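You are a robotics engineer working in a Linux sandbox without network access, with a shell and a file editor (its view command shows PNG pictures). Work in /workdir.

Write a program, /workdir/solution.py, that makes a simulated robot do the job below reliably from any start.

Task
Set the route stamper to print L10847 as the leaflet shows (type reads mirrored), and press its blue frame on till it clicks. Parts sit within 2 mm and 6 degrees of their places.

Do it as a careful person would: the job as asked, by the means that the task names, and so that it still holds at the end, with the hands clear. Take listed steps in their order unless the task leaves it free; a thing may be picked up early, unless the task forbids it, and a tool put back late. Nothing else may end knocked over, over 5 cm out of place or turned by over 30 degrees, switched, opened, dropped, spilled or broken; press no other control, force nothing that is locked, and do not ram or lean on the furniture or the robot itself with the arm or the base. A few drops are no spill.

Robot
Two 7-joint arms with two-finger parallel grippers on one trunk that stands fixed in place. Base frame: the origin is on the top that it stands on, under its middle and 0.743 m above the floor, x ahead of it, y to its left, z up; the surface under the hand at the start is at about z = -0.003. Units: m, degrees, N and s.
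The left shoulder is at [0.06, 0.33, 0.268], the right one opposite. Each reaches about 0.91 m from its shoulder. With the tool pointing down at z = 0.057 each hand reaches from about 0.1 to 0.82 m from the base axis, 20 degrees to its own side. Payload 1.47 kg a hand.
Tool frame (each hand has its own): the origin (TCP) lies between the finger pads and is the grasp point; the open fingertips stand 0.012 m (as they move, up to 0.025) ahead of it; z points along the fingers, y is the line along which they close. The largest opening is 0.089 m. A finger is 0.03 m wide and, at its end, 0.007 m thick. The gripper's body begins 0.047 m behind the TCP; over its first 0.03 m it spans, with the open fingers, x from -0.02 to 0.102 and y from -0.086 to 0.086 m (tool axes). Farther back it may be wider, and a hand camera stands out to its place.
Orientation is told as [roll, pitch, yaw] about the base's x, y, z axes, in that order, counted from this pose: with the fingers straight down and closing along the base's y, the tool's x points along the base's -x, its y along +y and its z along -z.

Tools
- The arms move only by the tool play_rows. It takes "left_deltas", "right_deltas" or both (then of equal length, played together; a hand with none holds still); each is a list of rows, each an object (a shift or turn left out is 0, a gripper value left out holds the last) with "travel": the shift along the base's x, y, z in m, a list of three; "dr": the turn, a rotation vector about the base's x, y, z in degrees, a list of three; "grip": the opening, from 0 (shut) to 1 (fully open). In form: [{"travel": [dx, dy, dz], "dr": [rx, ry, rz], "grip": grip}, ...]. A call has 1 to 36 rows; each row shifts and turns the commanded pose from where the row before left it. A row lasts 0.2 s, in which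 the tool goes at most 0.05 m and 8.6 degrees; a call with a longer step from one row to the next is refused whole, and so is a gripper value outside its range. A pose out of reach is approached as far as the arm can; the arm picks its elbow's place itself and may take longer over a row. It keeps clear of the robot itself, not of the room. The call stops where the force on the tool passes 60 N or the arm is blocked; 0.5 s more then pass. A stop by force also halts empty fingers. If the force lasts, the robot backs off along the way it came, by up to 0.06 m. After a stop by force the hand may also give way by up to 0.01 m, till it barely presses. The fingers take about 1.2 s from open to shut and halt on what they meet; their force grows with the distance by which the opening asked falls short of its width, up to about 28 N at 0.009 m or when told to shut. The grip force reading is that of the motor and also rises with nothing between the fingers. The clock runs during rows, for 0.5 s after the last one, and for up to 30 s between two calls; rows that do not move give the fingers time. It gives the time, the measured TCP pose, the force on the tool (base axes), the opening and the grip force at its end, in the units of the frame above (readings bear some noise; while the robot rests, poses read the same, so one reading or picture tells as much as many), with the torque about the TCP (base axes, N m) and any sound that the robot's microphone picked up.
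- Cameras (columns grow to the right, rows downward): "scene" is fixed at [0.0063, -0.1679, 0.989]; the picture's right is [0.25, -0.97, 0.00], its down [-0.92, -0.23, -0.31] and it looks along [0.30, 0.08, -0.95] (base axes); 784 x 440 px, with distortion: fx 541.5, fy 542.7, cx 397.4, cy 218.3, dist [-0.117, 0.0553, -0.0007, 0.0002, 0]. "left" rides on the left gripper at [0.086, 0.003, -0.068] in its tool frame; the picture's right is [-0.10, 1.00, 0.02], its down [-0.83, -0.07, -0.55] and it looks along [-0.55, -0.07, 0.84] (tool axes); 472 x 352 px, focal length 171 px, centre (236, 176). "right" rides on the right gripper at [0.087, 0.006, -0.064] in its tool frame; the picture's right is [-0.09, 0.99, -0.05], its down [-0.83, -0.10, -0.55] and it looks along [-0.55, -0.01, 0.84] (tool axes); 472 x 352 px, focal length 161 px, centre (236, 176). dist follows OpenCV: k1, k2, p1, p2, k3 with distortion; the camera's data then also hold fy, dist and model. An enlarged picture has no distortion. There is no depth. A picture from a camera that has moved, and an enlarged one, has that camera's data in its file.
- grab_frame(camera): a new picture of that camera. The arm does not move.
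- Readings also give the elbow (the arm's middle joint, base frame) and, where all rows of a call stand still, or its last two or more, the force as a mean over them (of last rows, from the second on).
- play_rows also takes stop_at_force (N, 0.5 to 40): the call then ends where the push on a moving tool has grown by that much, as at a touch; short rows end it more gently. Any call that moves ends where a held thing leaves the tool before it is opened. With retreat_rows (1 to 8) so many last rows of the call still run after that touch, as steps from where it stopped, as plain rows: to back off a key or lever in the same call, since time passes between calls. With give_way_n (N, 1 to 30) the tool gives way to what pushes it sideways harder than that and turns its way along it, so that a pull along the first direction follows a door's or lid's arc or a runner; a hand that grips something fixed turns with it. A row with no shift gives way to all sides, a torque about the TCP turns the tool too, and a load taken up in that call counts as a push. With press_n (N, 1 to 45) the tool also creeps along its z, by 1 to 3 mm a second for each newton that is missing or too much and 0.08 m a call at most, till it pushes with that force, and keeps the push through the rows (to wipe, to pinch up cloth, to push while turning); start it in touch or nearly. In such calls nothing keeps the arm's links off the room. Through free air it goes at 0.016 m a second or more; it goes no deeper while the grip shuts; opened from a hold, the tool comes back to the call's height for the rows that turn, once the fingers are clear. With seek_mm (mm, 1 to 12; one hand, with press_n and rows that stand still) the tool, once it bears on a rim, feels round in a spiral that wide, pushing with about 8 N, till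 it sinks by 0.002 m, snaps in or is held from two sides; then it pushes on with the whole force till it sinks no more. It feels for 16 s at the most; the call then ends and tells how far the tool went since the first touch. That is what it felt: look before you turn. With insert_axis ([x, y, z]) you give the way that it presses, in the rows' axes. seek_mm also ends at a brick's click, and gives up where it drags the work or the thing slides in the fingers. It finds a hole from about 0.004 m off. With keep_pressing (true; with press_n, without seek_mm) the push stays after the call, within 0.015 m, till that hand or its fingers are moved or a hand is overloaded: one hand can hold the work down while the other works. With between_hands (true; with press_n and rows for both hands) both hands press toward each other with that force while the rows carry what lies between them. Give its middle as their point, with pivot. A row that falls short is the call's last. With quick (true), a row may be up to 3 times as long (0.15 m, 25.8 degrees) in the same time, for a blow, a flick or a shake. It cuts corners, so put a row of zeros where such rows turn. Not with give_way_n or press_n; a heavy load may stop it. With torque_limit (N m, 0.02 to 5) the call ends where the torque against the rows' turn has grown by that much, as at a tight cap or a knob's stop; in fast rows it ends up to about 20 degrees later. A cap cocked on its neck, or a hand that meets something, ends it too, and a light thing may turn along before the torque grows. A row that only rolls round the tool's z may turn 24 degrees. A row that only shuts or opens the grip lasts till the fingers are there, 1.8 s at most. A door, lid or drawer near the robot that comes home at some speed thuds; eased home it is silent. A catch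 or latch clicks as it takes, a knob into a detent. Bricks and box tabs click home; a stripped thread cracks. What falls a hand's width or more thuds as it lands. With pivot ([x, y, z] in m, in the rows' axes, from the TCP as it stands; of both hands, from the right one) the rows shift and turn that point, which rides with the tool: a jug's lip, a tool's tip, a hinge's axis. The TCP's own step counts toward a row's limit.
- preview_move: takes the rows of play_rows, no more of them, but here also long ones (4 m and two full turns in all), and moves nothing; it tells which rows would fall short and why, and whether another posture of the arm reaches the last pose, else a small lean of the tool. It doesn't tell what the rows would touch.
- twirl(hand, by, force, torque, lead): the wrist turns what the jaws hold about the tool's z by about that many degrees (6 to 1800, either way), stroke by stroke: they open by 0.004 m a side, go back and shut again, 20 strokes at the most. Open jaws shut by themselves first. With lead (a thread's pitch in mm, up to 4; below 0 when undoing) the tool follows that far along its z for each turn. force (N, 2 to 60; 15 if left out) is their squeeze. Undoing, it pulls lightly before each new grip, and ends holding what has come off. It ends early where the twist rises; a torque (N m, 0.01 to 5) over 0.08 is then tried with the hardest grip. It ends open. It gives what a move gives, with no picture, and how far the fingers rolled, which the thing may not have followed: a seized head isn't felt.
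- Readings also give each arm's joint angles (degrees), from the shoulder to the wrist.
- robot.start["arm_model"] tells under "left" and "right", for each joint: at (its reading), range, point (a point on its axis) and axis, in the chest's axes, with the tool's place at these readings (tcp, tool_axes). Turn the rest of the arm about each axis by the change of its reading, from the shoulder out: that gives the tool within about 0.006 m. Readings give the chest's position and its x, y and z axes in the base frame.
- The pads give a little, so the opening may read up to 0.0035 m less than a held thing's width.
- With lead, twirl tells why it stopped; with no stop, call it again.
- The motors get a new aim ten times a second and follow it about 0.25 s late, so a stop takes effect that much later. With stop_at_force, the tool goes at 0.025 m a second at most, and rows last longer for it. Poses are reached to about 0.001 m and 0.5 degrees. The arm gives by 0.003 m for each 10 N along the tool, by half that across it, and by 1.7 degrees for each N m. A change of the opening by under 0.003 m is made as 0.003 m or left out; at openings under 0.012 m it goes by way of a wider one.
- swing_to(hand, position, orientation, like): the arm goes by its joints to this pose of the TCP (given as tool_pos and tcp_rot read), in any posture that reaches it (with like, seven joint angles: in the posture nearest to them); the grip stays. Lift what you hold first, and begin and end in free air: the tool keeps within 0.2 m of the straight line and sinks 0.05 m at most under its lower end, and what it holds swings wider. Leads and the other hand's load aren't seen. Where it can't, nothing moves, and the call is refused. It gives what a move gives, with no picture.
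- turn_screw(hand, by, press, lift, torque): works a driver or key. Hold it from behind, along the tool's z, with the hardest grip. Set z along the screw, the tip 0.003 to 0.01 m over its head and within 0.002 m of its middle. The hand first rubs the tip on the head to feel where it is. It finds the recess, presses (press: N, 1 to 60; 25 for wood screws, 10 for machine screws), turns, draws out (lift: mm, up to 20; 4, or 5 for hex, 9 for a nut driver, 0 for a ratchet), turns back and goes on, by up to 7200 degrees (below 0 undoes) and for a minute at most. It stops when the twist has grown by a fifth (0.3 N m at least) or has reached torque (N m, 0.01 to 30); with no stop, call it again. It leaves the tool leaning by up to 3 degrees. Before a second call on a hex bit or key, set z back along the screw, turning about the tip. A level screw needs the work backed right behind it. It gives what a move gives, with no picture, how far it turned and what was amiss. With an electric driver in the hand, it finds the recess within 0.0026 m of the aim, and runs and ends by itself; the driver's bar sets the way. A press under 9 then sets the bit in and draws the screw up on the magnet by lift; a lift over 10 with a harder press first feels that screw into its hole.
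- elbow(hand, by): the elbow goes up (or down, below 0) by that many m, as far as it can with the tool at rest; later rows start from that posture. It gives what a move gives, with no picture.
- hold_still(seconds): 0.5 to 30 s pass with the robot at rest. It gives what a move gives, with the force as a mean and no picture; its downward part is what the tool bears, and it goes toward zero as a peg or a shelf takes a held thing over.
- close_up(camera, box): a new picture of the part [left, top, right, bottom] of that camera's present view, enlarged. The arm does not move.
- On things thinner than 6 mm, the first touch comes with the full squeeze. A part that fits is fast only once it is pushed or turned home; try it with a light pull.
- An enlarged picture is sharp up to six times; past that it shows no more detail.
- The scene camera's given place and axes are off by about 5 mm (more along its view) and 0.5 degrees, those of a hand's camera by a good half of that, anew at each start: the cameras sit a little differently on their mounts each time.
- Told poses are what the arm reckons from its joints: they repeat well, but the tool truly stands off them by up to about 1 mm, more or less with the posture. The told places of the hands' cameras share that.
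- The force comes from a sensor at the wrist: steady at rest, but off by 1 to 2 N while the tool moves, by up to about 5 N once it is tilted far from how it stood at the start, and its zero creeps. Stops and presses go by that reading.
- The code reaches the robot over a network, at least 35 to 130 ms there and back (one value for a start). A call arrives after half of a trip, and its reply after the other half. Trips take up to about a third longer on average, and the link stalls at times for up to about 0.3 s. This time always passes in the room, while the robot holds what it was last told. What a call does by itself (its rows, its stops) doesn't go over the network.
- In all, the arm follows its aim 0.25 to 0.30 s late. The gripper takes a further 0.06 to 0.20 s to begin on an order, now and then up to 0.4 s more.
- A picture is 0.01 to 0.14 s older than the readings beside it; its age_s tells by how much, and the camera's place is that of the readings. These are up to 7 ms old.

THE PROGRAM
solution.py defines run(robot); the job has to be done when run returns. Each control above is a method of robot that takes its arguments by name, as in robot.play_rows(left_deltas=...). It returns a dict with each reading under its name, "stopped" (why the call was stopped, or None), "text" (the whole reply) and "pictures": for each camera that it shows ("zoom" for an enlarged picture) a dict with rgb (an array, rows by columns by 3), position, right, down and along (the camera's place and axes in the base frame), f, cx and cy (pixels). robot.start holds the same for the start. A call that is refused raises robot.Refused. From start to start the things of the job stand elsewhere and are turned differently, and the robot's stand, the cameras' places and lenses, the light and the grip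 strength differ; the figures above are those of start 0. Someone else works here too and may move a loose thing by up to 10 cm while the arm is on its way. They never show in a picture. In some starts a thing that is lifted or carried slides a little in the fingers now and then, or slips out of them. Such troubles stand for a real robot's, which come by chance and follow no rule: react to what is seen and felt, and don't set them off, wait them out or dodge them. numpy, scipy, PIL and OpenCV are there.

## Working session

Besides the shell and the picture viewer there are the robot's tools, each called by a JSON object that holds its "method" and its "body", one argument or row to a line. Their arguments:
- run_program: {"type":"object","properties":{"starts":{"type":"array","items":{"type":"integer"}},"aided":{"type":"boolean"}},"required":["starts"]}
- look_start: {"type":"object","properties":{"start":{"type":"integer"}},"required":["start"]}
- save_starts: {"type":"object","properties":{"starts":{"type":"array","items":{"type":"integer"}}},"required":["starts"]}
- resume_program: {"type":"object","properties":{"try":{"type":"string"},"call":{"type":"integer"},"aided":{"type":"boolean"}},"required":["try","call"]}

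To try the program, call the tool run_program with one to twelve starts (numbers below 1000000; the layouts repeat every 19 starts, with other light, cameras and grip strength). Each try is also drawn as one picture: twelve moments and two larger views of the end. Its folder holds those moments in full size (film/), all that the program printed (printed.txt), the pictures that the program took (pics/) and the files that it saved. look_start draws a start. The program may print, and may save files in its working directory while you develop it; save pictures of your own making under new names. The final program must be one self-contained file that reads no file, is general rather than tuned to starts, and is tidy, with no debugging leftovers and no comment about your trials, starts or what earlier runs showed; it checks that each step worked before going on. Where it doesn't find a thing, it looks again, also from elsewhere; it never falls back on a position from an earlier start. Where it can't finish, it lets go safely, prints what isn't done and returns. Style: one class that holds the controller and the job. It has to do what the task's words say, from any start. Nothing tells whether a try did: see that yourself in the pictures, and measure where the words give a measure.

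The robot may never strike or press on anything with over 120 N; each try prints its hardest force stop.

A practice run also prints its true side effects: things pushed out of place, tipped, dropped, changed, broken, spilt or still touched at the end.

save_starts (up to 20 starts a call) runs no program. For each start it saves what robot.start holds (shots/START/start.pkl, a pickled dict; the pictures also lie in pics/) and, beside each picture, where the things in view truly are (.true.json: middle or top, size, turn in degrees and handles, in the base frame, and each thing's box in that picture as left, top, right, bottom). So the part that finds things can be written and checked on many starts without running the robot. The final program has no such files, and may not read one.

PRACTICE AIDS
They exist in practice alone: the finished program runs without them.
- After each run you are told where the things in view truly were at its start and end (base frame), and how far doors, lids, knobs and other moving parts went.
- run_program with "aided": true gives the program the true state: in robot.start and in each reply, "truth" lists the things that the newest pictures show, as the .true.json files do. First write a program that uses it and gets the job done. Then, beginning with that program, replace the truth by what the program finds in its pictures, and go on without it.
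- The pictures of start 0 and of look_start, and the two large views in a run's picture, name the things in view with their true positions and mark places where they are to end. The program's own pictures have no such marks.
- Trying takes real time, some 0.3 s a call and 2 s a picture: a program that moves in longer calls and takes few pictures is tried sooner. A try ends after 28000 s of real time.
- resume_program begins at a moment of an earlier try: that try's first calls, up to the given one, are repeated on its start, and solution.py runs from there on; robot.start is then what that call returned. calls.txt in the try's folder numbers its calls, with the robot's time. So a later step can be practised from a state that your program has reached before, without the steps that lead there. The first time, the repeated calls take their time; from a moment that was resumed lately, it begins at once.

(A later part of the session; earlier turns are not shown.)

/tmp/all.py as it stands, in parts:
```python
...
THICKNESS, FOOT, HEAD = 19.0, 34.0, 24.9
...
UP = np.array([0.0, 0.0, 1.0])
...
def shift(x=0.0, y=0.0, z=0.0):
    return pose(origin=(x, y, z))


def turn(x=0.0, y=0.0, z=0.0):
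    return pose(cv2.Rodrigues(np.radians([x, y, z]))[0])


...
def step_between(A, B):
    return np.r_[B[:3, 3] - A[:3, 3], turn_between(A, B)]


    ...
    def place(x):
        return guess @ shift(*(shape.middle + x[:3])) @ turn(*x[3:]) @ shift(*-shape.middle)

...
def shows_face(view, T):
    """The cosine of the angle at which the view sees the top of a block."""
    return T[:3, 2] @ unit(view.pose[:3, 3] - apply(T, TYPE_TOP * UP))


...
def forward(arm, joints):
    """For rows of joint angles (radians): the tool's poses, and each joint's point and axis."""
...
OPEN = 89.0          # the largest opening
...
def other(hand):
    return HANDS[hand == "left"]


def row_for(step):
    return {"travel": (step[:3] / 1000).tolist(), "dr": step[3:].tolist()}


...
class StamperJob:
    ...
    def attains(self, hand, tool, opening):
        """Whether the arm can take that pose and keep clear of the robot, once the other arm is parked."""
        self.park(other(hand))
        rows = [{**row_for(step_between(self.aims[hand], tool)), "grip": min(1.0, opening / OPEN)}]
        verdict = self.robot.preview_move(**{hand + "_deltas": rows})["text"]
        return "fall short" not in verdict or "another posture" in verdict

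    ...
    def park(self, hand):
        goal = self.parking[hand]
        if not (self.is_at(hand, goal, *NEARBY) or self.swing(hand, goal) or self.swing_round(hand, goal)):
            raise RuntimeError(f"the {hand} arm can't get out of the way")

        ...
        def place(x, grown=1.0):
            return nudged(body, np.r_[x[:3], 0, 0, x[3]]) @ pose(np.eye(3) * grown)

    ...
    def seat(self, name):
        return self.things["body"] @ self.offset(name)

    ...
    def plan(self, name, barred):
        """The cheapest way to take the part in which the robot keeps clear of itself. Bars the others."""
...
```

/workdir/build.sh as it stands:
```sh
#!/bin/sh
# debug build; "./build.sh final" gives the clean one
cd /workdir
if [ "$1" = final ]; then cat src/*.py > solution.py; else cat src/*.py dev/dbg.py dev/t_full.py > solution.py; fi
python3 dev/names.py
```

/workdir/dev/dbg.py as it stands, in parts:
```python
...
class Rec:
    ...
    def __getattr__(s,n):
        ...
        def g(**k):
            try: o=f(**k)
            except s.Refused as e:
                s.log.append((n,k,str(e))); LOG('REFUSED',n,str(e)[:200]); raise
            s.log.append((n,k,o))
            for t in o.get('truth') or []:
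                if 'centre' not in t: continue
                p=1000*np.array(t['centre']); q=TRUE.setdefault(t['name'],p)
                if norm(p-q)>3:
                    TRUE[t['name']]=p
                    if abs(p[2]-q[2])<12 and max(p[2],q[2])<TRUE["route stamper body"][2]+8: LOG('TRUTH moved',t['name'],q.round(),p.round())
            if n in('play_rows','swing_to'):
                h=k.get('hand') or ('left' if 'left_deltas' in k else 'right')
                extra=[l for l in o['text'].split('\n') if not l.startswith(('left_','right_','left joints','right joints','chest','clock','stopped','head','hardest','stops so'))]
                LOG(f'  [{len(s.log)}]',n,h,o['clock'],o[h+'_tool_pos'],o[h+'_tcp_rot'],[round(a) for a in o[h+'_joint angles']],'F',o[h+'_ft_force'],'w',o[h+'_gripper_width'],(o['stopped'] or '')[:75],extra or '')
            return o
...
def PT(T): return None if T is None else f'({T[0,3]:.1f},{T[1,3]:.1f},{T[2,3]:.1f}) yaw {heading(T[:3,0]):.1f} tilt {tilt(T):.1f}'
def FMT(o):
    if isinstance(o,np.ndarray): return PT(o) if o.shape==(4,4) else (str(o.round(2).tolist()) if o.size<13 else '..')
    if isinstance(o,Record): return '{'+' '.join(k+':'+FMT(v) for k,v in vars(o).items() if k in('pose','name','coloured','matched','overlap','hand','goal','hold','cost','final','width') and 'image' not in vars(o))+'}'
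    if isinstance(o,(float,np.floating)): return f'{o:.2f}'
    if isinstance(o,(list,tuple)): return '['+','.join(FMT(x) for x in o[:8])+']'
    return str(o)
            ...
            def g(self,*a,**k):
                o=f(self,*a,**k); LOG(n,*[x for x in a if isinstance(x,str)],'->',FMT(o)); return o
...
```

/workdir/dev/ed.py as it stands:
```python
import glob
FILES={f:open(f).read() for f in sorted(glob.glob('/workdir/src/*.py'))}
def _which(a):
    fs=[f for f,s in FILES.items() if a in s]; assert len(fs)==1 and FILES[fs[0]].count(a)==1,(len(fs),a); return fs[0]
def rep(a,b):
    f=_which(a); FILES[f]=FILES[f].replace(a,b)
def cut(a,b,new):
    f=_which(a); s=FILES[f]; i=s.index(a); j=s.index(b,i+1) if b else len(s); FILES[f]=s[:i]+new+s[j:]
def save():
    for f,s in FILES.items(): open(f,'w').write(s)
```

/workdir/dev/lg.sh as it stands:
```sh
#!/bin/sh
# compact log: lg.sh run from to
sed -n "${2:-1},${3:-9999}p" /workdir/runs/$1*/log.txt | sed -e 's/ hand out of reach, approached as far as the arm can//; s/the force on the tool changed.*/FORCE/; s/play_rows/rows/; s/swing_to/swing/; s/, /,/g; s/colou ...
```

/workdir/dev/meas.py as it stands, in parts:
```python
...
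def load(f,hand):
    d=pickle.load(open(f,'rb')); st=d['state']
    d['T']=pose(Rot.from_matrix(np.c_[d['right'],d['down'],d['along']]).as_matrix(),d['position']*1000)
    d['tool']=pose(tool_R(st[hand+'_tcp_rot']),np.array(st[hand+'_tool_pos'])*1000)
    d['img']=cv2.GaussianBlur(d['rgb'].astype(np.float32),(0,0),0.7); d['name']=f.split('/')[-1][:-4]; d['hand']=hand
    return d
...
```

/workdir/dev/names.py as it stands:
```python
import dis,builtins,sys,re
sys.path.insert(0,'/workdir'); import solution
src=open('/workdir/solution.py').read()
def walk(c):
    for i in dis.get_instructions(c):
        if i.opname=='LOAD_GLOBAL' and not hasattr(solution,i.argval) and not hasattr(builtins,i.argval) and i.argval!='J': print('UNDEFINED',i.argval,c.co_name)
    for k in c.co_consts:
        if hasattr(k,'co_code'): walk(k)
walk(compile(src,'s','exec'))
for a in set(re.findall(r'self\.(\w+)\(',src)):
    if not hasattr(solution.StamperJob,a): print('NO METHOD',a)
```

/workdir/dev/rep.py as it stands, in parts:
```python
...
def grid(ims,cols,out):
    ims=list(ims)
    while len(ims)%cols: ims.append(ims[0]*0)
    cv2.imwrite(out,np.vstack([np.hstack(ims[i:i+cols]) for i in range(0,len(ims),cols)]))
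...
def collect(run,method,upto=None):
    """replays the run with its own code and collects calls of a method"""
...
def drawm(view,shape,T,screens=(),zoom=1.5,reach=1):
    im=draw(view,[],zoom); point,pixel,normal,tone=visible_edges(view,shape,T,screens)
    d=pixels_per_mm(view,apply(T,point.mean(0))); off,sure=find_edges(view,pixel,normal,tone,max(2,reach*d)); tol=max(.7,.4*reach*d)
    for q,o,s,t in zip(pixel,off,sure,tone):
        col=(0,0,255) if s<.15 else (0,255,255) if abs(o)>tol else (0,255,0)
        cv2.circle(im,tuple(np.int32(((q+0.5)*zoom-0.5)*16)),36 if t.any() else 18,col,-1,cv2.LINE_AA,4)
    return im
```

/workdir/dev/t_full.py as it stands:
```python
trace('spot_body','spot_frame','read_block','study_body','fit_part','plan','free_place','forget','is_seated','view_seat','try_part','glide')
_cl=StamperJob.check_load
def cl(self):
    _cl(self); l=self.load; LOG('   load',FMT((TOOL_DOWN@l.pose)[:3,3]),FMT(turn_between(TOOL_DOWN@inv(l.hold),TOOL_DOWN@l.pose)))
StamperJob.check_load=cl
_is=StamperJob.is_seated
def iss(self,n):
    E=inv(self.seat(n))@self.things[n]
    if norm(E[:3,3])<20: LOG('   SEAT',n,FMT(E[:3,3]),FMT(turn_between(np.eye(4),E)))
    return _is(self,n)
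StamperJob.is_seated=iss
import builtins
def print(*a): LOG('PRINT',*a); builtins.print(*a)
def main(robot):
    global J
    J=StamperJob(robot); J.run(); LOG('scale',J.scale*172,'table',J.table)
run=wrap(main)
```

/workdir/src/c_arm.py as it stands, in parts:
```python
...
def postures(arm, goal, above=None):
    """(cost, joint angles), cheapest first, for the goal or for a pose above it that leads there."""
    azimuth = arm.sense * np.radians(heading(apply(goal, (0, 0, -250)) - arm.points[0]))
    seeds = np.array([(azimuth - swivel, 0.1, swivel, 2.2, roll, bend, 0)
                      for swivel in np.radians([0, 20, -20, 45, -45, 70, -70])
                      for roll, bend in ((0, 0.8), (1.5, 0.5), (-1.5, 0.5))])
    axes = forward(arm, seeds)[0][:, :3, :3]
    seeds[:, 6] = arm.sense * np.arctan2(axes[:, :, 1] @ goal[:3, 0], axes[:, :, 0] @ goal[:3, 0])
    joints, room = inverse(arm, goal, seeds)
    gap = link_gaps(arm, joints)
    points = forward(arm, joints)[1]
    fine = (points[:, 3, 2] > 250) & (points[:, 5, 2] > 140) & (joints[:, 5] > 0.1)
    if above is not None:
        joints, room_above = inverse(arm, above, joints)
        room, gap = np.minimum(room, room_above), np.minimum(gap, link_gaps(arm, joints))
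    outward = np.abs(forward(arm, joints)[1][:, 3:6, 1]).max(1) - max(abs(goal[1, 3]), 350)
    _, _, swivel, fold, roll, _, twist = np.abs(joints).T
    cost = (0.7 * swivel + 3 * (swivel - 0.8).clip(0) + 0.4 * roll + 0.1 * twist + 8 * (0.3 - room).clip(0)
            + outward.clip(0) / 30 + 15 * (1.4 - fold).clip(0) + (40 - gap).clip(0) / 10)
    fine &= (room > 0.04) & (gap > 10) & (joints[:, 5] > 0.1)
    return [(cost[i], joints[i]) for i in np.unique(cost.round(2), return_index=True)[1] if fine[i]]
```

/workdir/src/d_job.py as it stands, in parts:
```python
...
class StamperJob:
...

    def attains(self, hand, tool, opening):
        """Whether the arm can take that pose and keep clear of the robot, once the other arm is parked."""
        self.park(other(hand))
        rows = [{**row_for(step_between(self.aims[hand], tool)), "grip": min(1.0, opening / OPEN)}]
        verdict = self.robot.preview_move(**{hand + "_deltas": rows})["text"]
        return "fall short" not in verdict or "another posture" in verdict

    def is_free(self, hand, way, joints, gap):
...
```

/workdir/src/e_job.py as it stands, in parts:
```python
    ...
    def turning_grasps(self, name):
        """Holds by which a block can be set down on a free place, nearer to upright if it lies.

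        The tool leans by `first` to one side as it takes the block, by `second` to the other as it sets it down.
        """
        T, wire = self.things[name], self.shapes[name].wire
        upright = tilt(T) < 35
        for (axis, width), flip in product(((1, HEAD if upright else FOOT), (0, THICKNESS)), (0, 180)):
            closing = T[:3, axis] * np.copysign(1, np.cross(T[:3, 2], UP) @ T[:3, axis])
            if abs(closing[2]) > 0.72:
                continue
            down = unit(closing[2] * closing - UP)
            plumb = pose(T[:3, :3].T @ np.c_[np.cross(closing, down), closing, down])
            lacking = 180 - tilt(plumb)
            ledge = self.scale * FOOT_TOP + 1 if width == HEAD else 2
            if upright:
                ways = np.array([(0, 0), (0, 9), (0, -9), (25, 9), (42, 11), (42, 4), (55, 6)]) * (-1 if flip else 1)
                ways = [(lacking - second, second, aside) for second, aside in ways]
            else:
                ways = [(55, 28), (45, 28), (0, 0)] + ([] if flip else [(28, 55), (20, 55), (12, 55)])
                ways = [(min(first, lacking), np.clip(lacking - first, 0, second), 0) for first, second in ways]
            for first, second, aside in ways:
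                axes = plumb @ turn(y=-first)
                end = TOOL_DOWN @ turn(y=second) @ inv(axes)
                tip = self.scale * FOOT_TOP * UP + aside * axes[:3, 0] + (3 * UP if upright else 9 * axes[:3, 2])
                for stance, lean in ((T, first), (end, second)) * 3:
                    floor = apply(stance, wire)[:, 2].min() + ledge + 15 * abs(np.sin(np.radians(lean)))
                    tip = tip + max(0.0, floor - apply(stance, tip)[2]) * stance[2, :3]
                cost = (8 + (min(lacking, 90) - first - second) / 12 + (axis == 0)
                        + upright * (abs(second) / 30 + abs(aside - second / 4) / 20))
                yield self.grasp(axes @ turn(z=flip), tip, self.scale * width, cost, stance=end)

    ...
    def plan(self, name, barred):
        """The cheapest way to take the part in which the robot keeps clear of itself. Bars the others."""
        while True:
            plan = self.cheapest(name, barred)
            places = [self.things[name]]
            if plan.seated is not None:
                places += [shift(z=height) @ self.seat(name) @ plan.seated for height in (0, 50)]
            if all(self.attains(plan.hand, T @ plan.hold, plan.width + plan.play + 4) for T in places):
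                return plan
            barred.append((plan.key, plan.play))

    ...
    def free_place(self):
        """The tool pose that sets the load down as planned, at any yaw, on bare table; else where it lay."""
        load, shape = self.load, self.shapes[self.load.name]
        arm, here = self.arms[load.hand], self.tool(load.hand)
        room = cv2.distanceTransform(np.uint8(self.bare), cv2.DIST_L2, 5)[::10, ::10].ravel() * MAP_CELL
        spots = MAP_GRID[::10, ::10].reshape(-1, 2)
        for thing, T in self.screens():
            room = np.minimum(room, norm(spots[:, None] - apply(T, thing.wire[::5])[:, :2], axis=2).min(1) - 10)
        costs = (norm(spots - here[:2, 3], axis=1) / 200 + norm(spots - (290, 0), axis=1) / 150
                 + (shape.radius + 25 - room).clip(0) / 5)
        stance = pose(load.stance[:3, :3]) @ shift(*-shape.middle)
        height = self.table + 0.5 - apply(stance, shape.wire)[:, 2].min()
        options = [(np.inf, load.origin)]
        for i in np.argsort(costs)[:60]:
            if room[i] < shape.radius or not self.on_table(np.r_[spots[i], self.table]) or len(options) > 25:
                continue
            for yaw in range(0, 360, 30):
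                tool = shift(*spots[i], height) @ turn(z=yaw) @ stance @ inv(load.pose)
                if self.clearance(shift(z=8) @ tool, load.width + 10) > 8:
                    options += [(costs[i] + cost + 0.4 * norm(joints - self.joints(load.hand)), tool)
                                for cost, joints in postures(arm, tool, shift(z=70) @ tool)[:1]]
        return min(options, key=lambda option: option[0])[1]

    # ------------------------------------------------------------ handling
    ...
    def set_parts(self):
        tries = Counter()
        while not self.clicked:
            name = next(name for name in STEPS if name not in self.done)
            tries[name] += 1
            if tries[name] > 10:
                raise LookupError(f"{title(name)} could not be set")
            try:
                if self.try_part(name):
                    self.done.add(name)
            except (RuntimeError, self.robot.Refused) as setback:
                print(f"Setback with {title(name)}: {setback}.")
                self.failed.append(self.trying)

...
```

```bash
cd /workdir && ./build.sh; python3 -c "print(' '*9+''.join(f'{a:<5}' for a in range(-180,46,15)))"; grep MAP runs/032*/log.txt | cut -c5-
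```

```text
         -180 -165 -150 -135 -120 -105 -90  -75  -60  -45  -30  -15  0    15   30   45   
l 31  0 .    .    .    .    .    .    .    .    .    .    .    .    .    .    .    .    
l 31 25 .    ooo5 o++5 +++9 .    .    .    .    ooo9 .    .    .    .    .    .    .    
l 31 42 ooo2 o+o3 +++3 +++8 .    .    .    .    ++o4 +oo6 .    .    .    .    .    .    
l 31 55 ooo3 o+o2 +++3 +++3 .    .    .    .    +++2 ++o2 +++2 +++3 -4   .    .    .    
l 108  0 .    .    .    .    .    .    .    .    .    .    .    .    .    .    .    .    
l 108 25 .    .    .    .    .    .    .    .    .    .    .    .    .    .    .    .    
l 108 42 .    .    .    .    .    .    .    +++6 +++4 .    +++8 -6   .    -3   .    .    
l 108 55 .    .    -6   .    .    .    .    +++2 +++2 +++3 +++3 -3   -4   -4   .    .    
l 91  0 .    .    +++9 +++9 .    .    .    .    o++9 o++9 +++9 +++9 +++9 .    .    .    
l 91 25 .    .    .    .    .    .    .    .    +++3 +++2 +++2 +++4 .    .    .    .    
l 91 42 .    .    .    .    .    .    .    .    +++2 +++2 +++1 +++1 +++1 +++1 +++2 +++3 
l 91 55 .    .    .    .    .    .    .    .    +++2 +++1 +++1 +++1 +++1 +++2 +++2 +++3 
r 31  0 -0   -0   -0   .    .    .    .    .    -0   -0   -0   -0   -0   -0   .    .    
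r 31 25 -0   +-0  +-0  +-0  .    .    .    .    +-0  +-0  +-0  +o-0 -0   -0   .    .    
r 31 42 +-1  o-1  o-1  -1   .    .    .    .    +-1  +-1  +-1  +-1  -1   -0   .    .    
r 31 55 oo-1 oo-1 oo-1 ooo1 .    .    .    .    +++1 +++1 ++-1 ++-1 -1   -1   .    .    
r 108  0 .    .    .    .    .    .    .    .    .    .    .    .    .    .    .    .    
r 108 25 .    .    .    .    -0   .    .    .    .    .    .    .    -0   .    .    .    
r 108 42 .    .    .    .    .    .    .    +++1 +++1 +++1 +++1 -1   -0   -3   .    .    
r 108 55 .    .    -1   .    .    .    .    +++1 +++1 +++1 +++1 -1   -1   -6   .    .    
r 91  0 .    .    +++0 +++0 +++0 .    .    .    +++0 +++0 +++0 +++0 +++0 .    .    .    
r 91 25 .    .    .    .    .    .    .    .    +++0 +++0 +++0 +++0 +++0 .    .    .    
r 91 42 .    .    .    .    .    .    .    .    +++1 +++1 +++1 +++1 +++1 +++0 +++0 o++1 
r 91 55 .    .    .    .    .    .    .    .    +++2 +++1 +++1 +++1 +++1 +++1 +++0 ooo1 
```

```bash
cd /workdir && cat > /tmp/e.py <<'E'
exec(open('/workdir/dev/ed.py').read())
rep('''        for (axis, width), flip in product(((1, HEAD if upright else FOOT), (0, THICKNESS)), (0, 180)):
            closing = T[:3, axis] * np.copysign(1, np.cross(T[:3, 2], UP) @ T[:3, axis])
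''','''        skews = {0: 0, 90: 1, 45: 3, -45: 3} if upright else {0: 0, 90: 1}  # by faces or by corners, and the cost
        for skew, flip in product(skews, (0, 180)):
            across = turn(z=skew)[:3, 1]
            width, closing = np.abs(across) @ (THICKNESS, HEAD if upright else FOOT, 0), T[:3, :3] @ across
            closing *= np.copysign(1, np.cross(T[:3, 2], UP) @ closing)
''')
rep('''if width == HEAD else 2
            if upright:
                ways = np.array([(0, 0), (0, 9), (0, -9), (25, 9), (42, 11), (42, 4), (55, 6)]) * (-1 if flip else 1)
                ways = [(lacking - second, second, aside) for second, aside in ways]
''','''if upright and skew != 90 else 2
            if upright:
                ways = ([(0, 0), (42, 16), (55, 18)] if skew % 90 else
                        [(0, 0), (0, 9), (0, -9), (25, 9), (42, 11), (42, 4), (55, 13), (55, 6)])
                ways = [(lacking - second, second, aside) for second, aside in np.array(ways) * (-1 if flip else 1)]
''')
rep(' + (axis == 0)\n',' + skews[skew]\n')
rep('''    def attains(self, hand, tool, opening):
        """Whether the arm can take that pose and keep clear of the robot, once the other arm is parked."""
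        self.park(other(hand))
        rows = [{**row_for(step_between(self.aims[hand], tool)), "grip": min(1.0, opening / OPEN)}]
        verdict = self.robot.preview_move(**{hand + "_deltas": rows})["text"]
        return "fall short" not in verdict or "another posture" in verdict
''','''    def attains(self, hand, tool, opening, heights=(0,)):
        """Whether the arm keeps clear of the robot at these heights over that pose, the other arm parked."""
        self.park(other(hand))
        for height in heights:
            row = row_for(step_between(self.aims[hand], shift(z=height) @ tool))
            verdict = self.robot.preview_move(**{hand + "_deltas": [{**row, "grip": min(1.0, opening / OPEN)}]})
            if "fall short" in verdict["text"] and "another posture" not in verdict["text"]:
                return False
        return True
''')
rep('''            places = [self.things[name]]
            if plan.seated is not None:
                places += [shift(z=height) @ self.seat(name) @ plan.seated for height in (0, 50)]
            if all(self.attains(plan.hand, T @ plan.hold, plan.width + plan.play + 4) for T in places):
''','''            places = [(self.things[name], (0, 60, 115))]
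            if plan.seated is not None:
                places.append((self.seat(name) @ plan.seated, (0, 50)))
            opening = plan.width + plan.play + 4
            if all(self.attains(plan.hand, T @ plan.hold, opening, heights) for T, heights in places):
''')
rep('''        options = [(np.inf, load.origin)]
''','''        options = []
''')
rep('''len(options) > 25:''','''len(options) > 40:''')
rep('''        return min(options, key=lambda option: option[0])[1]
''','''        options.sort(key=lambda option: option[0])
        return next((tool for _, tool in options if self.attains(load.hand, tool, load.width + 10, (0, 60, 125))),
                    load.origin)
''')
rep('''    outward = np.abs(forward(arm, joints)[1][:, 3:6, 1]).max(1) - max(abs(goal[1, 3]), 350)
''','''    outward = np.abs(points[:, 3:6, 1]).max(1) - max(abs(goal[1, 3]), 350)
    backward = 80 - points[:, 5, 0]
''')
rep('''            + outward.clip(0) / 30 + 15''','''            + (outward.clip(0) + backward.clip(0)) / 30 + 15''')
rep('tries[name] > 10','tries[name] > 15')
save()
E
python3 /tmp/e.py; ./build.sh; cat > dev/g.sh <<'E'
#!/bin/sh
# g.sh run from to : compact log without fits
W=420 /workdir/dev/lg.sh $1 $2 $3 | grep -v "${X:-^fit\|^read_b}" | sed 's/ F \[[^]]*\] w/ w/; s/it found no way there; nothing moved//' | cut -c1-${C:-140} | uniq -c | sed 's/^ *1 //'
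E
chmod +x dev/g.sh; grep -n "^plan 8\|PRINT\|TRUTH\|name:8 \|name:4 \|free_place" runs/031_start112/log.txt | sed 's/coloured/c/; s/matched/m/; s/overlap/o/; s/pose://' | cut -c1-120 | tail -62
```

```text
188:TRUTH moved yellow guide bar [ 351. -254. -256.] [ 355. -201. -256.]
189:TRUTH moved yellow guide bar [ 355. -201. -256.] [ 351. -254. -256.]
192:TRUTH moved yellow guide bar [ 351. -254. -256.] [ 355. -201. -256.]
213:TRUTH moved yellow guide bar [ 355. -201. -256.] [ 351. -254. -256.]
216:TRUTH moved yellow guide bar [ 351. -254. -256.] [ 355. -201. -256.]
217:TRUTH moved yellow guide bar [ 355. -201. -256.] [ 351. -254. -256.]
218:TRUTH moved yellow guide bar [ 351. -254. -256.] [ 355. -201. -256.]
219:TRUTH moved yellow guide bar [ 355. -201. -256.] [ 351. -254. -256.]
220:TRUTH moved yellow guide bar [ 351. -254. -256.] [ 355. -201. -256.]
221:TRUTH moved yellow guide bar [ 355. -201. -256.] [ 351. -254. -256.]
227:TRUTH moved yellow guide bar [ 351. -254. -256.] [ 355. -201. -256.]
228:TRUTH moved yellow guide bar [ 355. -201. -256.] [ 351. -254. -256.]
230:TRUTH moved yellow guide bar [ 351. -254. -256.] [ 355. -201. -256.]
231:TRUTH moved yellow guide bar [ 355. -201. -256.] [ 351. -254. -256.]
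232:TRUTH moved yellow guide bar [ 351. -254. -256.] [ 355. -201. -256.]
233:TRUTH moved yellow guide bar [ 355. -201. -256.] [ 351. -254. -256.]
234:TRUTH moved yellow guide bar [ 351. -254. -256.] [ 355. -201. -256.]
235:TRUTH moved yellow guide bar [ 355. -201. -256.] [ 351. -254. -256.]
241:TRUTH moved yellow guide bar [ 351. -254. -256.] [ 355. -201. -256.]
242:TRUTH moved yellow guide bar [ 355. -201. -256.] [ 351. -254. -256.]
244:TRUTH moved yellow guide bar [ 351. -254. -256.] [ 355. -201. -256.]
245:TRUTH moved yellow guide bar [ 355. -201. -256.] [ 351. -254. -256.]
247:TRUTH moved yellow guide bar [ 351. -254. -256.] [ 355. -201. -256.]
248:TRUTH moved yellow guide bar [ 355. -201. -256.] [ 351. -254. -256.]
250:TRUTH moved yellow guide bar [ 351. -254. -256.] [ 355. -201. -256.]
251:TRUTH moved yellow guide bar [ 355. -201. -256.] [ 351. -254. -256.]
253:TRUTH moved yellow guide bar [ 351. -254. -256.] [ 355. -201. -256.]
254:TRUTH moved yellow guide bar [ 355. -201. -256.] [ 351. -254. -256.]
263:TRUTH moved yellow guide bar [ 351. -254. -256.] [ 355. -201. -256.]
264:TRUTH moved yellow guide bar [ 355. -201. -256.] [ 351. -254. -256.]
265:TRUTH moved yellow guide bar [ 351. -254. -256.] [ 355. -201. -256.]
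266:TRUTH moved yellow guide bar [ 355. -201. -256.] [ 351. -254. -256.]
275:read_block -> {(239.5,138.4,6.1) yaw 160.4 tilt 91.1 c:0.70 m:0.73 name:8 o:0.95}
278:plan 8 -> {hold:(20.7,0.0,23.9) yaw 180.0 tilt 116.9 width:34.75 cost:13.36 hand:right name:8}
281:TRUTH moved figure eight type block [226. 146.   6.] [174. 209.   6.]
294:PRINT Setback with block 8: it is not where it was seen.
303:read_block -> {(248.5,207.7,5.6) yaw 89.3 tilt 91.0 c:0.84 m:0.72 name:4 o:0.88}
334:read_block -> {(187.1,202.1,6.2) yaw 84.0 tilt 90.3 c:0.84 m:0.83 name:8 o:0.76}
335:plan 8 -> {hold:(16.1,-0.0,13.5) yaw 180.0 tilt 89.7 width:34.75 cost:21.19 hand:right name:8}
351:PRINT Setback with block 8: it is not where it was seen.
383:read_block -> {(187.0,202.4,6.2) yaw 73.2 tilt 90.2 c:0.85 m:0.81 name:8 o:0.79}
384:plan 8 -> {hold:(16.1,-0.0,13.5) yaw 180.0 tilt 89.8 width:34.75 cost:24.19 hand:right name:8}
399:PRINT Setback with block 8: it is not where it was seen.
407:read_block -> {(187.4,199.4,-2.5) yaw 52.3 tilt 88.5 c:0.66 m:0.68 name:8 o:0.73}
409:PRINT Setback with block 8: there is no way to take it.
437:read_block -> {(186.8,202.3,6.1) yaw 86.7 tilt 90.5 c:0.85 m:0.82 name:8 o:0.78}
438:plan 8 -> {hold:(16.0,-0.0,13.5) yaw 180.0 tilt 89.5 width:34.75 cost:30.19 hand:right name:8}
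453:PRINT Setback with block 8: it is not where it was seen.
483:read_block -> {(186.9,202.2,6.2) yaw 87.6 tilt 90.5 c:0.85 m:0.85 name:8 o:0.78}
484:plan 8 -> {hold:(16.0,-0.0,13.5) yaw 180.0 tilt 89.5 width:34.75 cost:33.19 hand:right name:8}
499:PRINT Setback with block 8: it is not where it was seen.
507:read_block -> {(187.1,199.0,-3.5) yaw -124.0 tilt 88.8 c:0.64 m:0.75 name:8 o:0.70}
509:PRINT Setback with block 8: there is no way to take it.
539:read_block -> {(186.9,202.4,5.6) yaw -145.5 tilt 89.8 c:0.70 m:0.82 name:8 o:0.78}
540:plan 8 -> {hold:(-16.1,0.0,13.7) yaw -180.0 tilt 90.2 width:34.75 cost:33.17 hand:right name:8}
555:PRINT Setback with block 8: it is not where it was seen.
561:read_block -> {(189.1,204.3,0.1) yaw 65.8 tilt 89.5 c:0.88 m:0.74 name:8 o:0.68}
563:plan 8 -> {hold:(-16.1,-0.0,13.7) yaw 0.0 tilt 90.5 width:34.75 cost:45.98 hand:right name:8}
583:PRINT Setback with block 8: the arm does not get there.
584:plan 8 -> {hold:(-16.1,-0.0,13.7) yaw 0.0 tilt 90.5 width:34.75 cost:48.98 hand:right name:8}
605:PRINT Setback with block 8: the arm does not get there.
606:PRINT Stopped: block 8 could not be set. Not set: block 8, block 4, block 7, the frame.
```

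```bash
cd /workdir && sed -i "s/if 'centre' not in t: continue/if 'centre' not in t or t['centre'][2]<-.1: continue/" dev/dbg.py; X=zzz dev/g.sh 031_start112 334 351; cat > /tmp/t4.py <<'E'
exec(open('/workdir/dev/rep.py').read())
c=collect('031_start112','fit_resting',470); ims=[]
for s in c:
    if s.a[1]=='8':
        v=s.a[0][0]; sh=s.job.shapes['8']; print(s.i,FMT(s.out),PT(v.pose)); ims+=[drawm(v,sh,s.a[2]),drawm(v,sh,s.out.pose)]
grid(ims[2:6],2,'/tmp/a.png')
E
python3 /tmp/t4.py
```

```text
read_block -> {(187.1,202.1,6.2) yaw 84.0 tilt 90.3 c:0.84 m:0.83 name:8 o:0.76}
plan 8 -> {hold:(16.1,-0.0,13.5) yaw 180.0 tilt 89.7 width:34.75 cost:21.19 hand:right name:8}
 [292] rows right 207.6 [0.1475,0.1957,0.1478] [0.1,-26.9,59.4] [75,6,6,133,-33,19,-129] w 0.0461 
REFUSED swing 
 [294] swing right 212.9 [0.176,0.2094,0.1444] [0.9,0.0,152.3] [92,22,-16,104,7,57,101] w 0.0461 
 [295] rows right 214.5 [0.1757,0.2096,0.087] [0.9,0.0,152.4] [93,27,-17,106,10,49,98] w 0.0461 
fit 8 -> {(188.0,200.5,7.8) yaw -27.3 tilt 0.0 c:0.00 m:0.43}
fit 8 -> {(187.0,202.7,5.2) yaw -26.1 tilt 89.1 c:0.33 m:0.81}
fit 8 -> {(187.0,202.7,5.2) yaw -25.8 tilt 89.1 c:0.33 m:0.83}
fit 8 -> {(187.9,200.7,7.4) yaw -27.7 tilt 0.5 c:0.00 m:0.42}
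fit 8 -> {(186.1,203.3,2.1) yaw -26.9 tilt 0.0 c:0.00 m:0.35}
fit 8 -> {(185.8,203.3,1.6) yaw 151.9 tilt 0.0 c:0.00 m:0.31}
      2 fit 8 -> {(187.0,202.7,5.2) yaw 154.4 tilt 89.2 c:0.10 m:0.81}
fit 8 -> {(186.1,202.9,1.2) yaw 153.6 tilt 2.3 c:0.00 m:0.39}
fit 8 -> {(186.2,203.3,2.3) yaw 153.0 tilt 0.0 c:0.00 m:0.35}
forget 8 -> None
PRINT Setback with block 8: it is not where it was seen.
163 {pose:(240.3,137.3,5.2) yaw -33.0 tilt 0.0 coloured:0.00 matched:0.43} (128.5,208.3,97.6) yaw 55.4 tilt 119.3
163 {pose:(239.9,137.4,5.5) yaw 146.8 tilt 0.0 coloured:0.00 matched:0.43} (128.5,208.3,97.6) yaw 55.4 tilt 119.3
297 {pose:(187.0,202.7,5.2) yaw -25.8 tilt 89.1 coloured:0.33 matched:0.83} (253.5,170.9,151.2) yaw -117.1 tilt 147.3
297 {pose:(187.0,202.7,5.2) yaw 154.4 tilt 89.2 coloured:0.10 matched:0.81} (253.5,170.9,151.2) yaw -117.1 tilt 147.3
386 {pose:(186.9,202.5,5.3) yaw -19.0 tilt 89.1 coloured:0.33 matched:0.85} (253.1,171.1,152.1) yaw -117.1 tilt 147.4
386 {pose:(186.9,202.5,5.3) yaw 160.3 tilt 89.1 coloured:0.14 matched:0.83} (253.1,171.1,152.1) yaw -117.1 tilt 147.4
```

View /tmp/a.png

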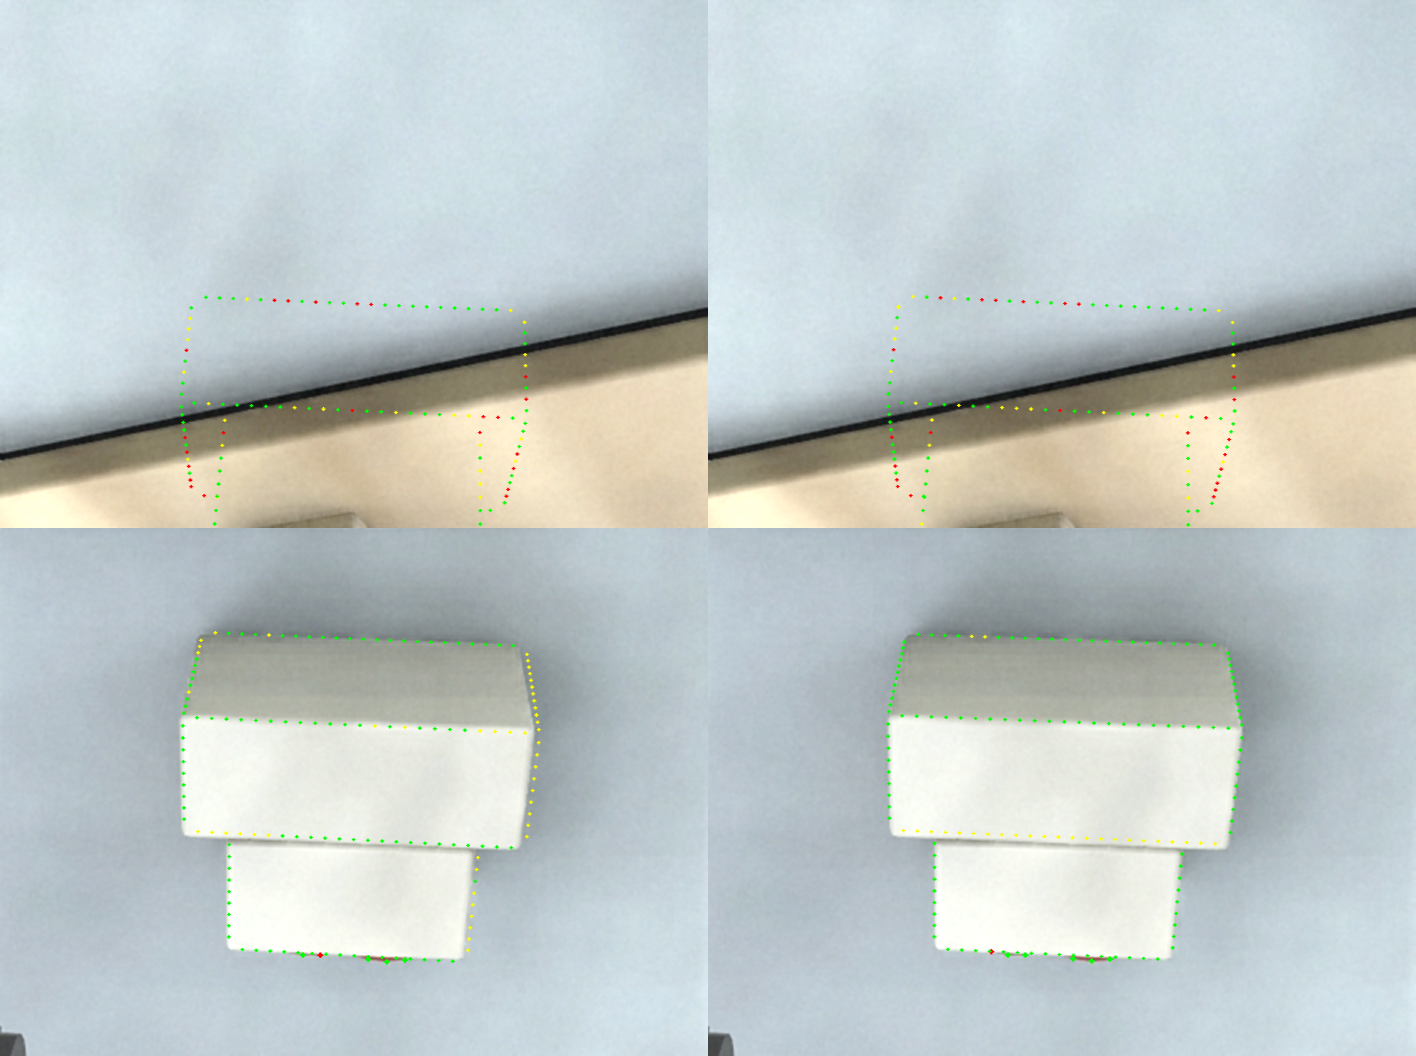

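```bash
cd /workdir && n=$(grep -n "^def find_edges" src/b_vision.py | cut -d: -f1); sed -n "$n,+72p" src/b_vision.py; grep -n "^def shows_face" -A5 src/b_vision.py; grep -n "^plan 8\|PRINT\|TRUTH\|name:8 \|free_place" runs/031_start125/log.txt | grep -v guide | sed 's/coloured/c/; s/matched/m/; s/overlap/o/; s/pose://' | cut -c1-120 | tail -32
```

```text
def find_edges(view, pixel, normal, tone, reach):
    """Along each normal: the offset of the likeliest edge within reach, and how sure it is."""
    stride = max(0.5, reach / 25)
    steps = np.arange(-np.ceil(reach / stride) - 4, np.ceil(reach / stride) + 5) * stride
    line = pixel[:, None] + steps[:, None] * normal[:, None]
    tangent = (normal[:, ::-1] * (1, -1))[:, None]
    profile = np.mean([sample(view.image, line + k * tangent) for k in (-3, -1.5, 0, 1.5, 3)], 0)
    slope = norm(profile[:, 4:-2] - profile[:, 2:-4], axis=2)
    before, here, after = slope[:, :-2], slope[:, 1:-1], slope[:, 2:]
    contrast = dot(np.log(profile[:, :-8] + 4) - np.log(profile[:, 8:] + 4), tone[:, None])
    strength = here * ((here >= before) & (here >= after))
    strength *= np.where(tone.any(1)[:, None], ramp(contrast, 0.05, 0.3), 1)
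    best = np.arange(len(pixel)), np.argmax(strength * np.exp(-(steps[4:-4] / reach) ** 2), 1)
    bend = np.minimum(before[best] - 2 * here[best] + after[best], -1e-6)
    offset = steps[4:-4][best[1]] + stride * np.clip((before[best] - after[best]) / (2 * bend), -1, 1)
    return offset, ramp(strength[best], view.noise, 3 * view.noise)


def fit(sightings, spread, reaches):
    """Finds the parameters x (about 0 +- spread) that lay the shapes' edges onto the pictures'.

    A sighting is (view, shape, place, screens), where place(x) is the shape's pose as that view
    sees it. Edges are sought within each of the reaches (mm) in turn. Gives x and the shares of
    the coloured edges and of all edges that are matched.
    """
    spread = np.array(spread, float)
    x = np.zeros(len(spread))
    for reach in reaches:
        rows = []
        for view, shape, place, screens in sightings:
            T = place(x)
            point, pixel, normal, tone = visible_edges(view, shape, T, screens)
            if len(point) < 8:
                continue
            density = pixels_per_mm(view, apply(T, point.mean(0)))
            offset, sure = find_edges(view, pixel, normal, tone, max(2.0, reach * density))
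            slopes = [dot(pixels_of(view, apply(place(x + step), point)) - pixel, normal) / 1e-3
                      for step in 1e-3 * np.eye(len(x))]
            tolerance = max(0.7, 0.4 * reach * density)
            rows.append(np.c_[offset / tolerance, sure, tone.any(1), np.transpose(slopes) / tolerance])
        if not rows:
            return x, 0.0, 0.0
        rows = np.vstack(rows)
        offset, sure, coloured, slopes = rows[:, 0], rows[:, 1], rows[:, 2], rows[:, 3:]
        step = np.zeros(len(x))
        for softness in (9, 4, 2, 1, 1, 1):
            weight = sure * (1 + coloured) / (1 + (offset - slopes @ step) ** 2 / softness) ** 2
            step = np.linalg.solve(slopes.T @ (slopes * weight[:, None]) + np.diag(spread ** -2),
                                   slopes.T @ (weight * offset) - x / spread ** 2)
        x = x + step
    matched = ramp(sure, 0, 0.3) * ramp(np.abs(offset - slopes @ step), 1.5, 0.5)
    return x, matched @ coloured / max(coloured.sum(), 15), matched.mean()


def fit_pose(views, shape, guess, spread, reaches, screens=()):
    """Refines a pose. The spread is that of shifts and turns along the shape's own axes."""
    def place(x):
        return guess @ shift(*(shape.middle + x[:3])) @ turn(*x[3:]) @ shift(*-shape.middle)

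    x, coloured, matched = fit([(view, shape, place, screens) for view in views], spread, reaches)
    return Record(pose=place(x), coloured=coloured, matched=matched, score=(coloured + 3 * matched) / 4,
                  good=coloured > 0.6 and matched > 0.5)


def best_fit(fits):
    return max(fits, key=lambda found: found.score, default=None)


# ---------------------------------------------------------------- reading the type

RADII = np.linspace(0.1, 2.0, 14)
ANGLES = np.arange(72) * 5.0
POLAR = RADII[:, None, None] * np.c_[np.cos(np.radians(ANGLES)), np.sin(np.radians(ANGLES))]
224:def shows_face(view, T):
225-    """The cosine of the angle at which the view sees the top of a block."""
226-    return T[:3, 2] @ unit(view.pose[:3, 3] - apply(T, TYPE_TOP * UP))
227-
228-
229-def silhouette(part, to_pixels, size):
374:read_block -> {(451.1,217.8,9.1) yaw 66.4 tilt 90.3 c:0.80 m:0.81 name:8 o:0.98}
386:plan 8 -> {hold:(18.8,-0.0,18.1) yaw 180.0 tilt 101.8 width:35.70 cost:16.18 hand:left name:8}
398:free_place -> (231.5,-54.7,27.5) yaw 60.0 tilt 125.3
423:PRINT Setback with block 8: the arm does not get there.
424:free_place -> (231.5,-54.7,27.5) yaw 60.0 tilt 125.3
447:PRINT Setback with block 8: the arm does not get there.
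451:TRUTH moved figure eight type block [452. 233.  19.] [452. 233.  10.]
455:plan 8 -> {hold:(15.8,-0.0,14.0) yaw 0.0 tilt 90.1 width:35.70 cost:21.13 hand:left name:8}
470:PRINT Setback with block 8: it is not where it was seen.
476:read_block -> {(450.8,216.6,8.8) yaw 87.4 tilt 89.6 c:0.66 m:0.68 name:8 o:0.86}
477:plan 8 -> {hold:(-18.8,-0.0,18.3) yaw -0.0 tilt 102.4 width:35.70 cost:16.65 hand:left name:8}
480:read_block -> {(451.2,217.1,9.3) yaw 62.2 tilt 90.3 c:0.80 m:0.80 name:8 o:0.97}
492:plan 8 -> {hold:(15.8,-0.0,13.9) yaw 0.0 tilt 89.8 width:35.70 cost:22.18 hand:left name:8}
496:read_block -> {(450.9,217.1,9.2) yaw 89.7 tilt 91.0 c:0.69 m:0.81 name:8 o:0.97}
507:plan 8 -> {hold:(15.6,-0.0,13.7) yaw -0.0 tilt 89.0 width:35.70 cost:20.68 hand:left name:8}
519:free_place -> (298.5,-40.9,25.7) yaw 30.0 tilt 179.2
523:TRUTH moved figure eight type block [300. -41.  21.] [300. -40.  11.]
551:read_block -> {(285.8,-49.1,9.5) yaw 39.6 tilt 90.5 c:0.75 m:0.78 name:8 o:0.97}
553:plan 8 -> {hold:(20.5,0.0,24.2) yaw 180.0 tilt 117.5 width:35.70 cost:13.15 hand:right name:8}
557:read_block -> {(284.7,-50.1,10.1) yaw 43.7 tilt 91.0 c:0.76 m:0.82 name:8 o:0.97}
569:plan 8 -> {hold:(20.4,0.0,24.0) yaw -180.0 tilt 117.0 width:35.70 cost:11.65 hand:right name:8}
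581:free_place -> (200.5,-23.5,27.3) yaw -60.0 tilt 126.1
585:TRUTH moved figure eight type block [210. -39.  26.] [210. -39.  17.]
594:read_block -> {(208.2,-36.5,-0.7) yaw 119.9 tilt 0.1 c:0.97 m:0.83 name:8 o:0.96}
608:plan 8 -> {hold:(-4.4,0.0,41.3) yaw 180.0 tilt 180.0 width:26.14 cost:5.42 hand:right name:8}
612:read_block -> {(207.2,-37.3,-0.5) yaw 120.2 tilt 0.6 c:0.78 m:0.88 name:8 o:0.94}
624:plan 8 -> {hold:(-4.4,0.0,41.3) yaw 180.0 tilt 180.0 width:26.14 cost:3.92 hand:right name:8}
686:free_place -> (291.9,-35.3,41.5) yaw -30.0 tilt 179.8
691:TRUTH moved figure four type block [300. -40.  26.] [300. -40.  16.]
708:TRUTH moved figure four type block [300. -40.  16.] [366. -29.  16.]
716:PRINT Setback with block 4: it is not where it was seen.
928:PRINT The stamper is set to print L10847 and its frame has clicked on.
```

```bash
cd /workdir && cat > /tmp/e.py <<'E'
exec(open('/workdir/dev/ed.py').read())
rep('''    return Record(pose=place(x), coloured=coloured, matched=matched, score=(coloured + 3 * matched) / 4,
                  good=coloured > 0.6 and matched > 0.5)''','''    averted = all(shows_face(view, place(x)) < 0.15 for view in views)  # then the outline has to do
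    return Record(pose=place(x), coloured=coloured, matched=matched, score=(coloured + 3 * matched) / 4,
                  good=coloured > 0.6 and matched > 0.5 or averted and matched > 0.7)''')
save()
E
python3 /tmp/e.py; ./build.sh; dev/g.sh 031_start125 398 404; X=zzz dev/g.sh 031_start125 458 464
```

```text
free_place -> (231.5,-54.7,27.5) yaw 60.0 tilt 125.3
 [409] rows left 342.2 [0.2506,-0.0287,0.0948] [0.1,48.6,-117.2] [86,28,-9,108,-25,84,151] w 0.0355 ['left: row 15 (row 15: the arm would me
glide left -> False
 [410] rows left 343.5 [0.2507,-0.0286,0.1541] [-0.1,48.6,-117.3] [87,22,-9,106,-26,92,149] w 0.0355 
      3 REFUSED swing 
 [466] rows left 404.1 [0.4519,0.2322,0.0901] [0.7,0.0,89.7] [20,1,-6,141,0,39,-77] w 0.0435 
fit 8 -> {(451.3,221.1,3.2) yaw -88.1 tilt 0.0 c:0.00 m:0.30}
fit 8 -> {(451.2,217.2,8.6) yaw -94.6 tilt 88.5 c:0.16 m:0.78}
fit 8 -> {(451.2,217.2,8.6) yaw -94.1 tilt 88.5 c:0.15 m:0.79}
fit 8 -> {(451.0,220.9,4.0) yaw -88.5 tilt 4.2 c:0.00 m:0.39}
fit 8 -> {(451.0,219.6,3.9) yaw -93.9 tilt 0.0 c:0.00 m:0.32}
fit 8 -> {(450.9,219.7,3.7) yaw 86.0 tilt 0.0 c:0.00 m:0.32}
```

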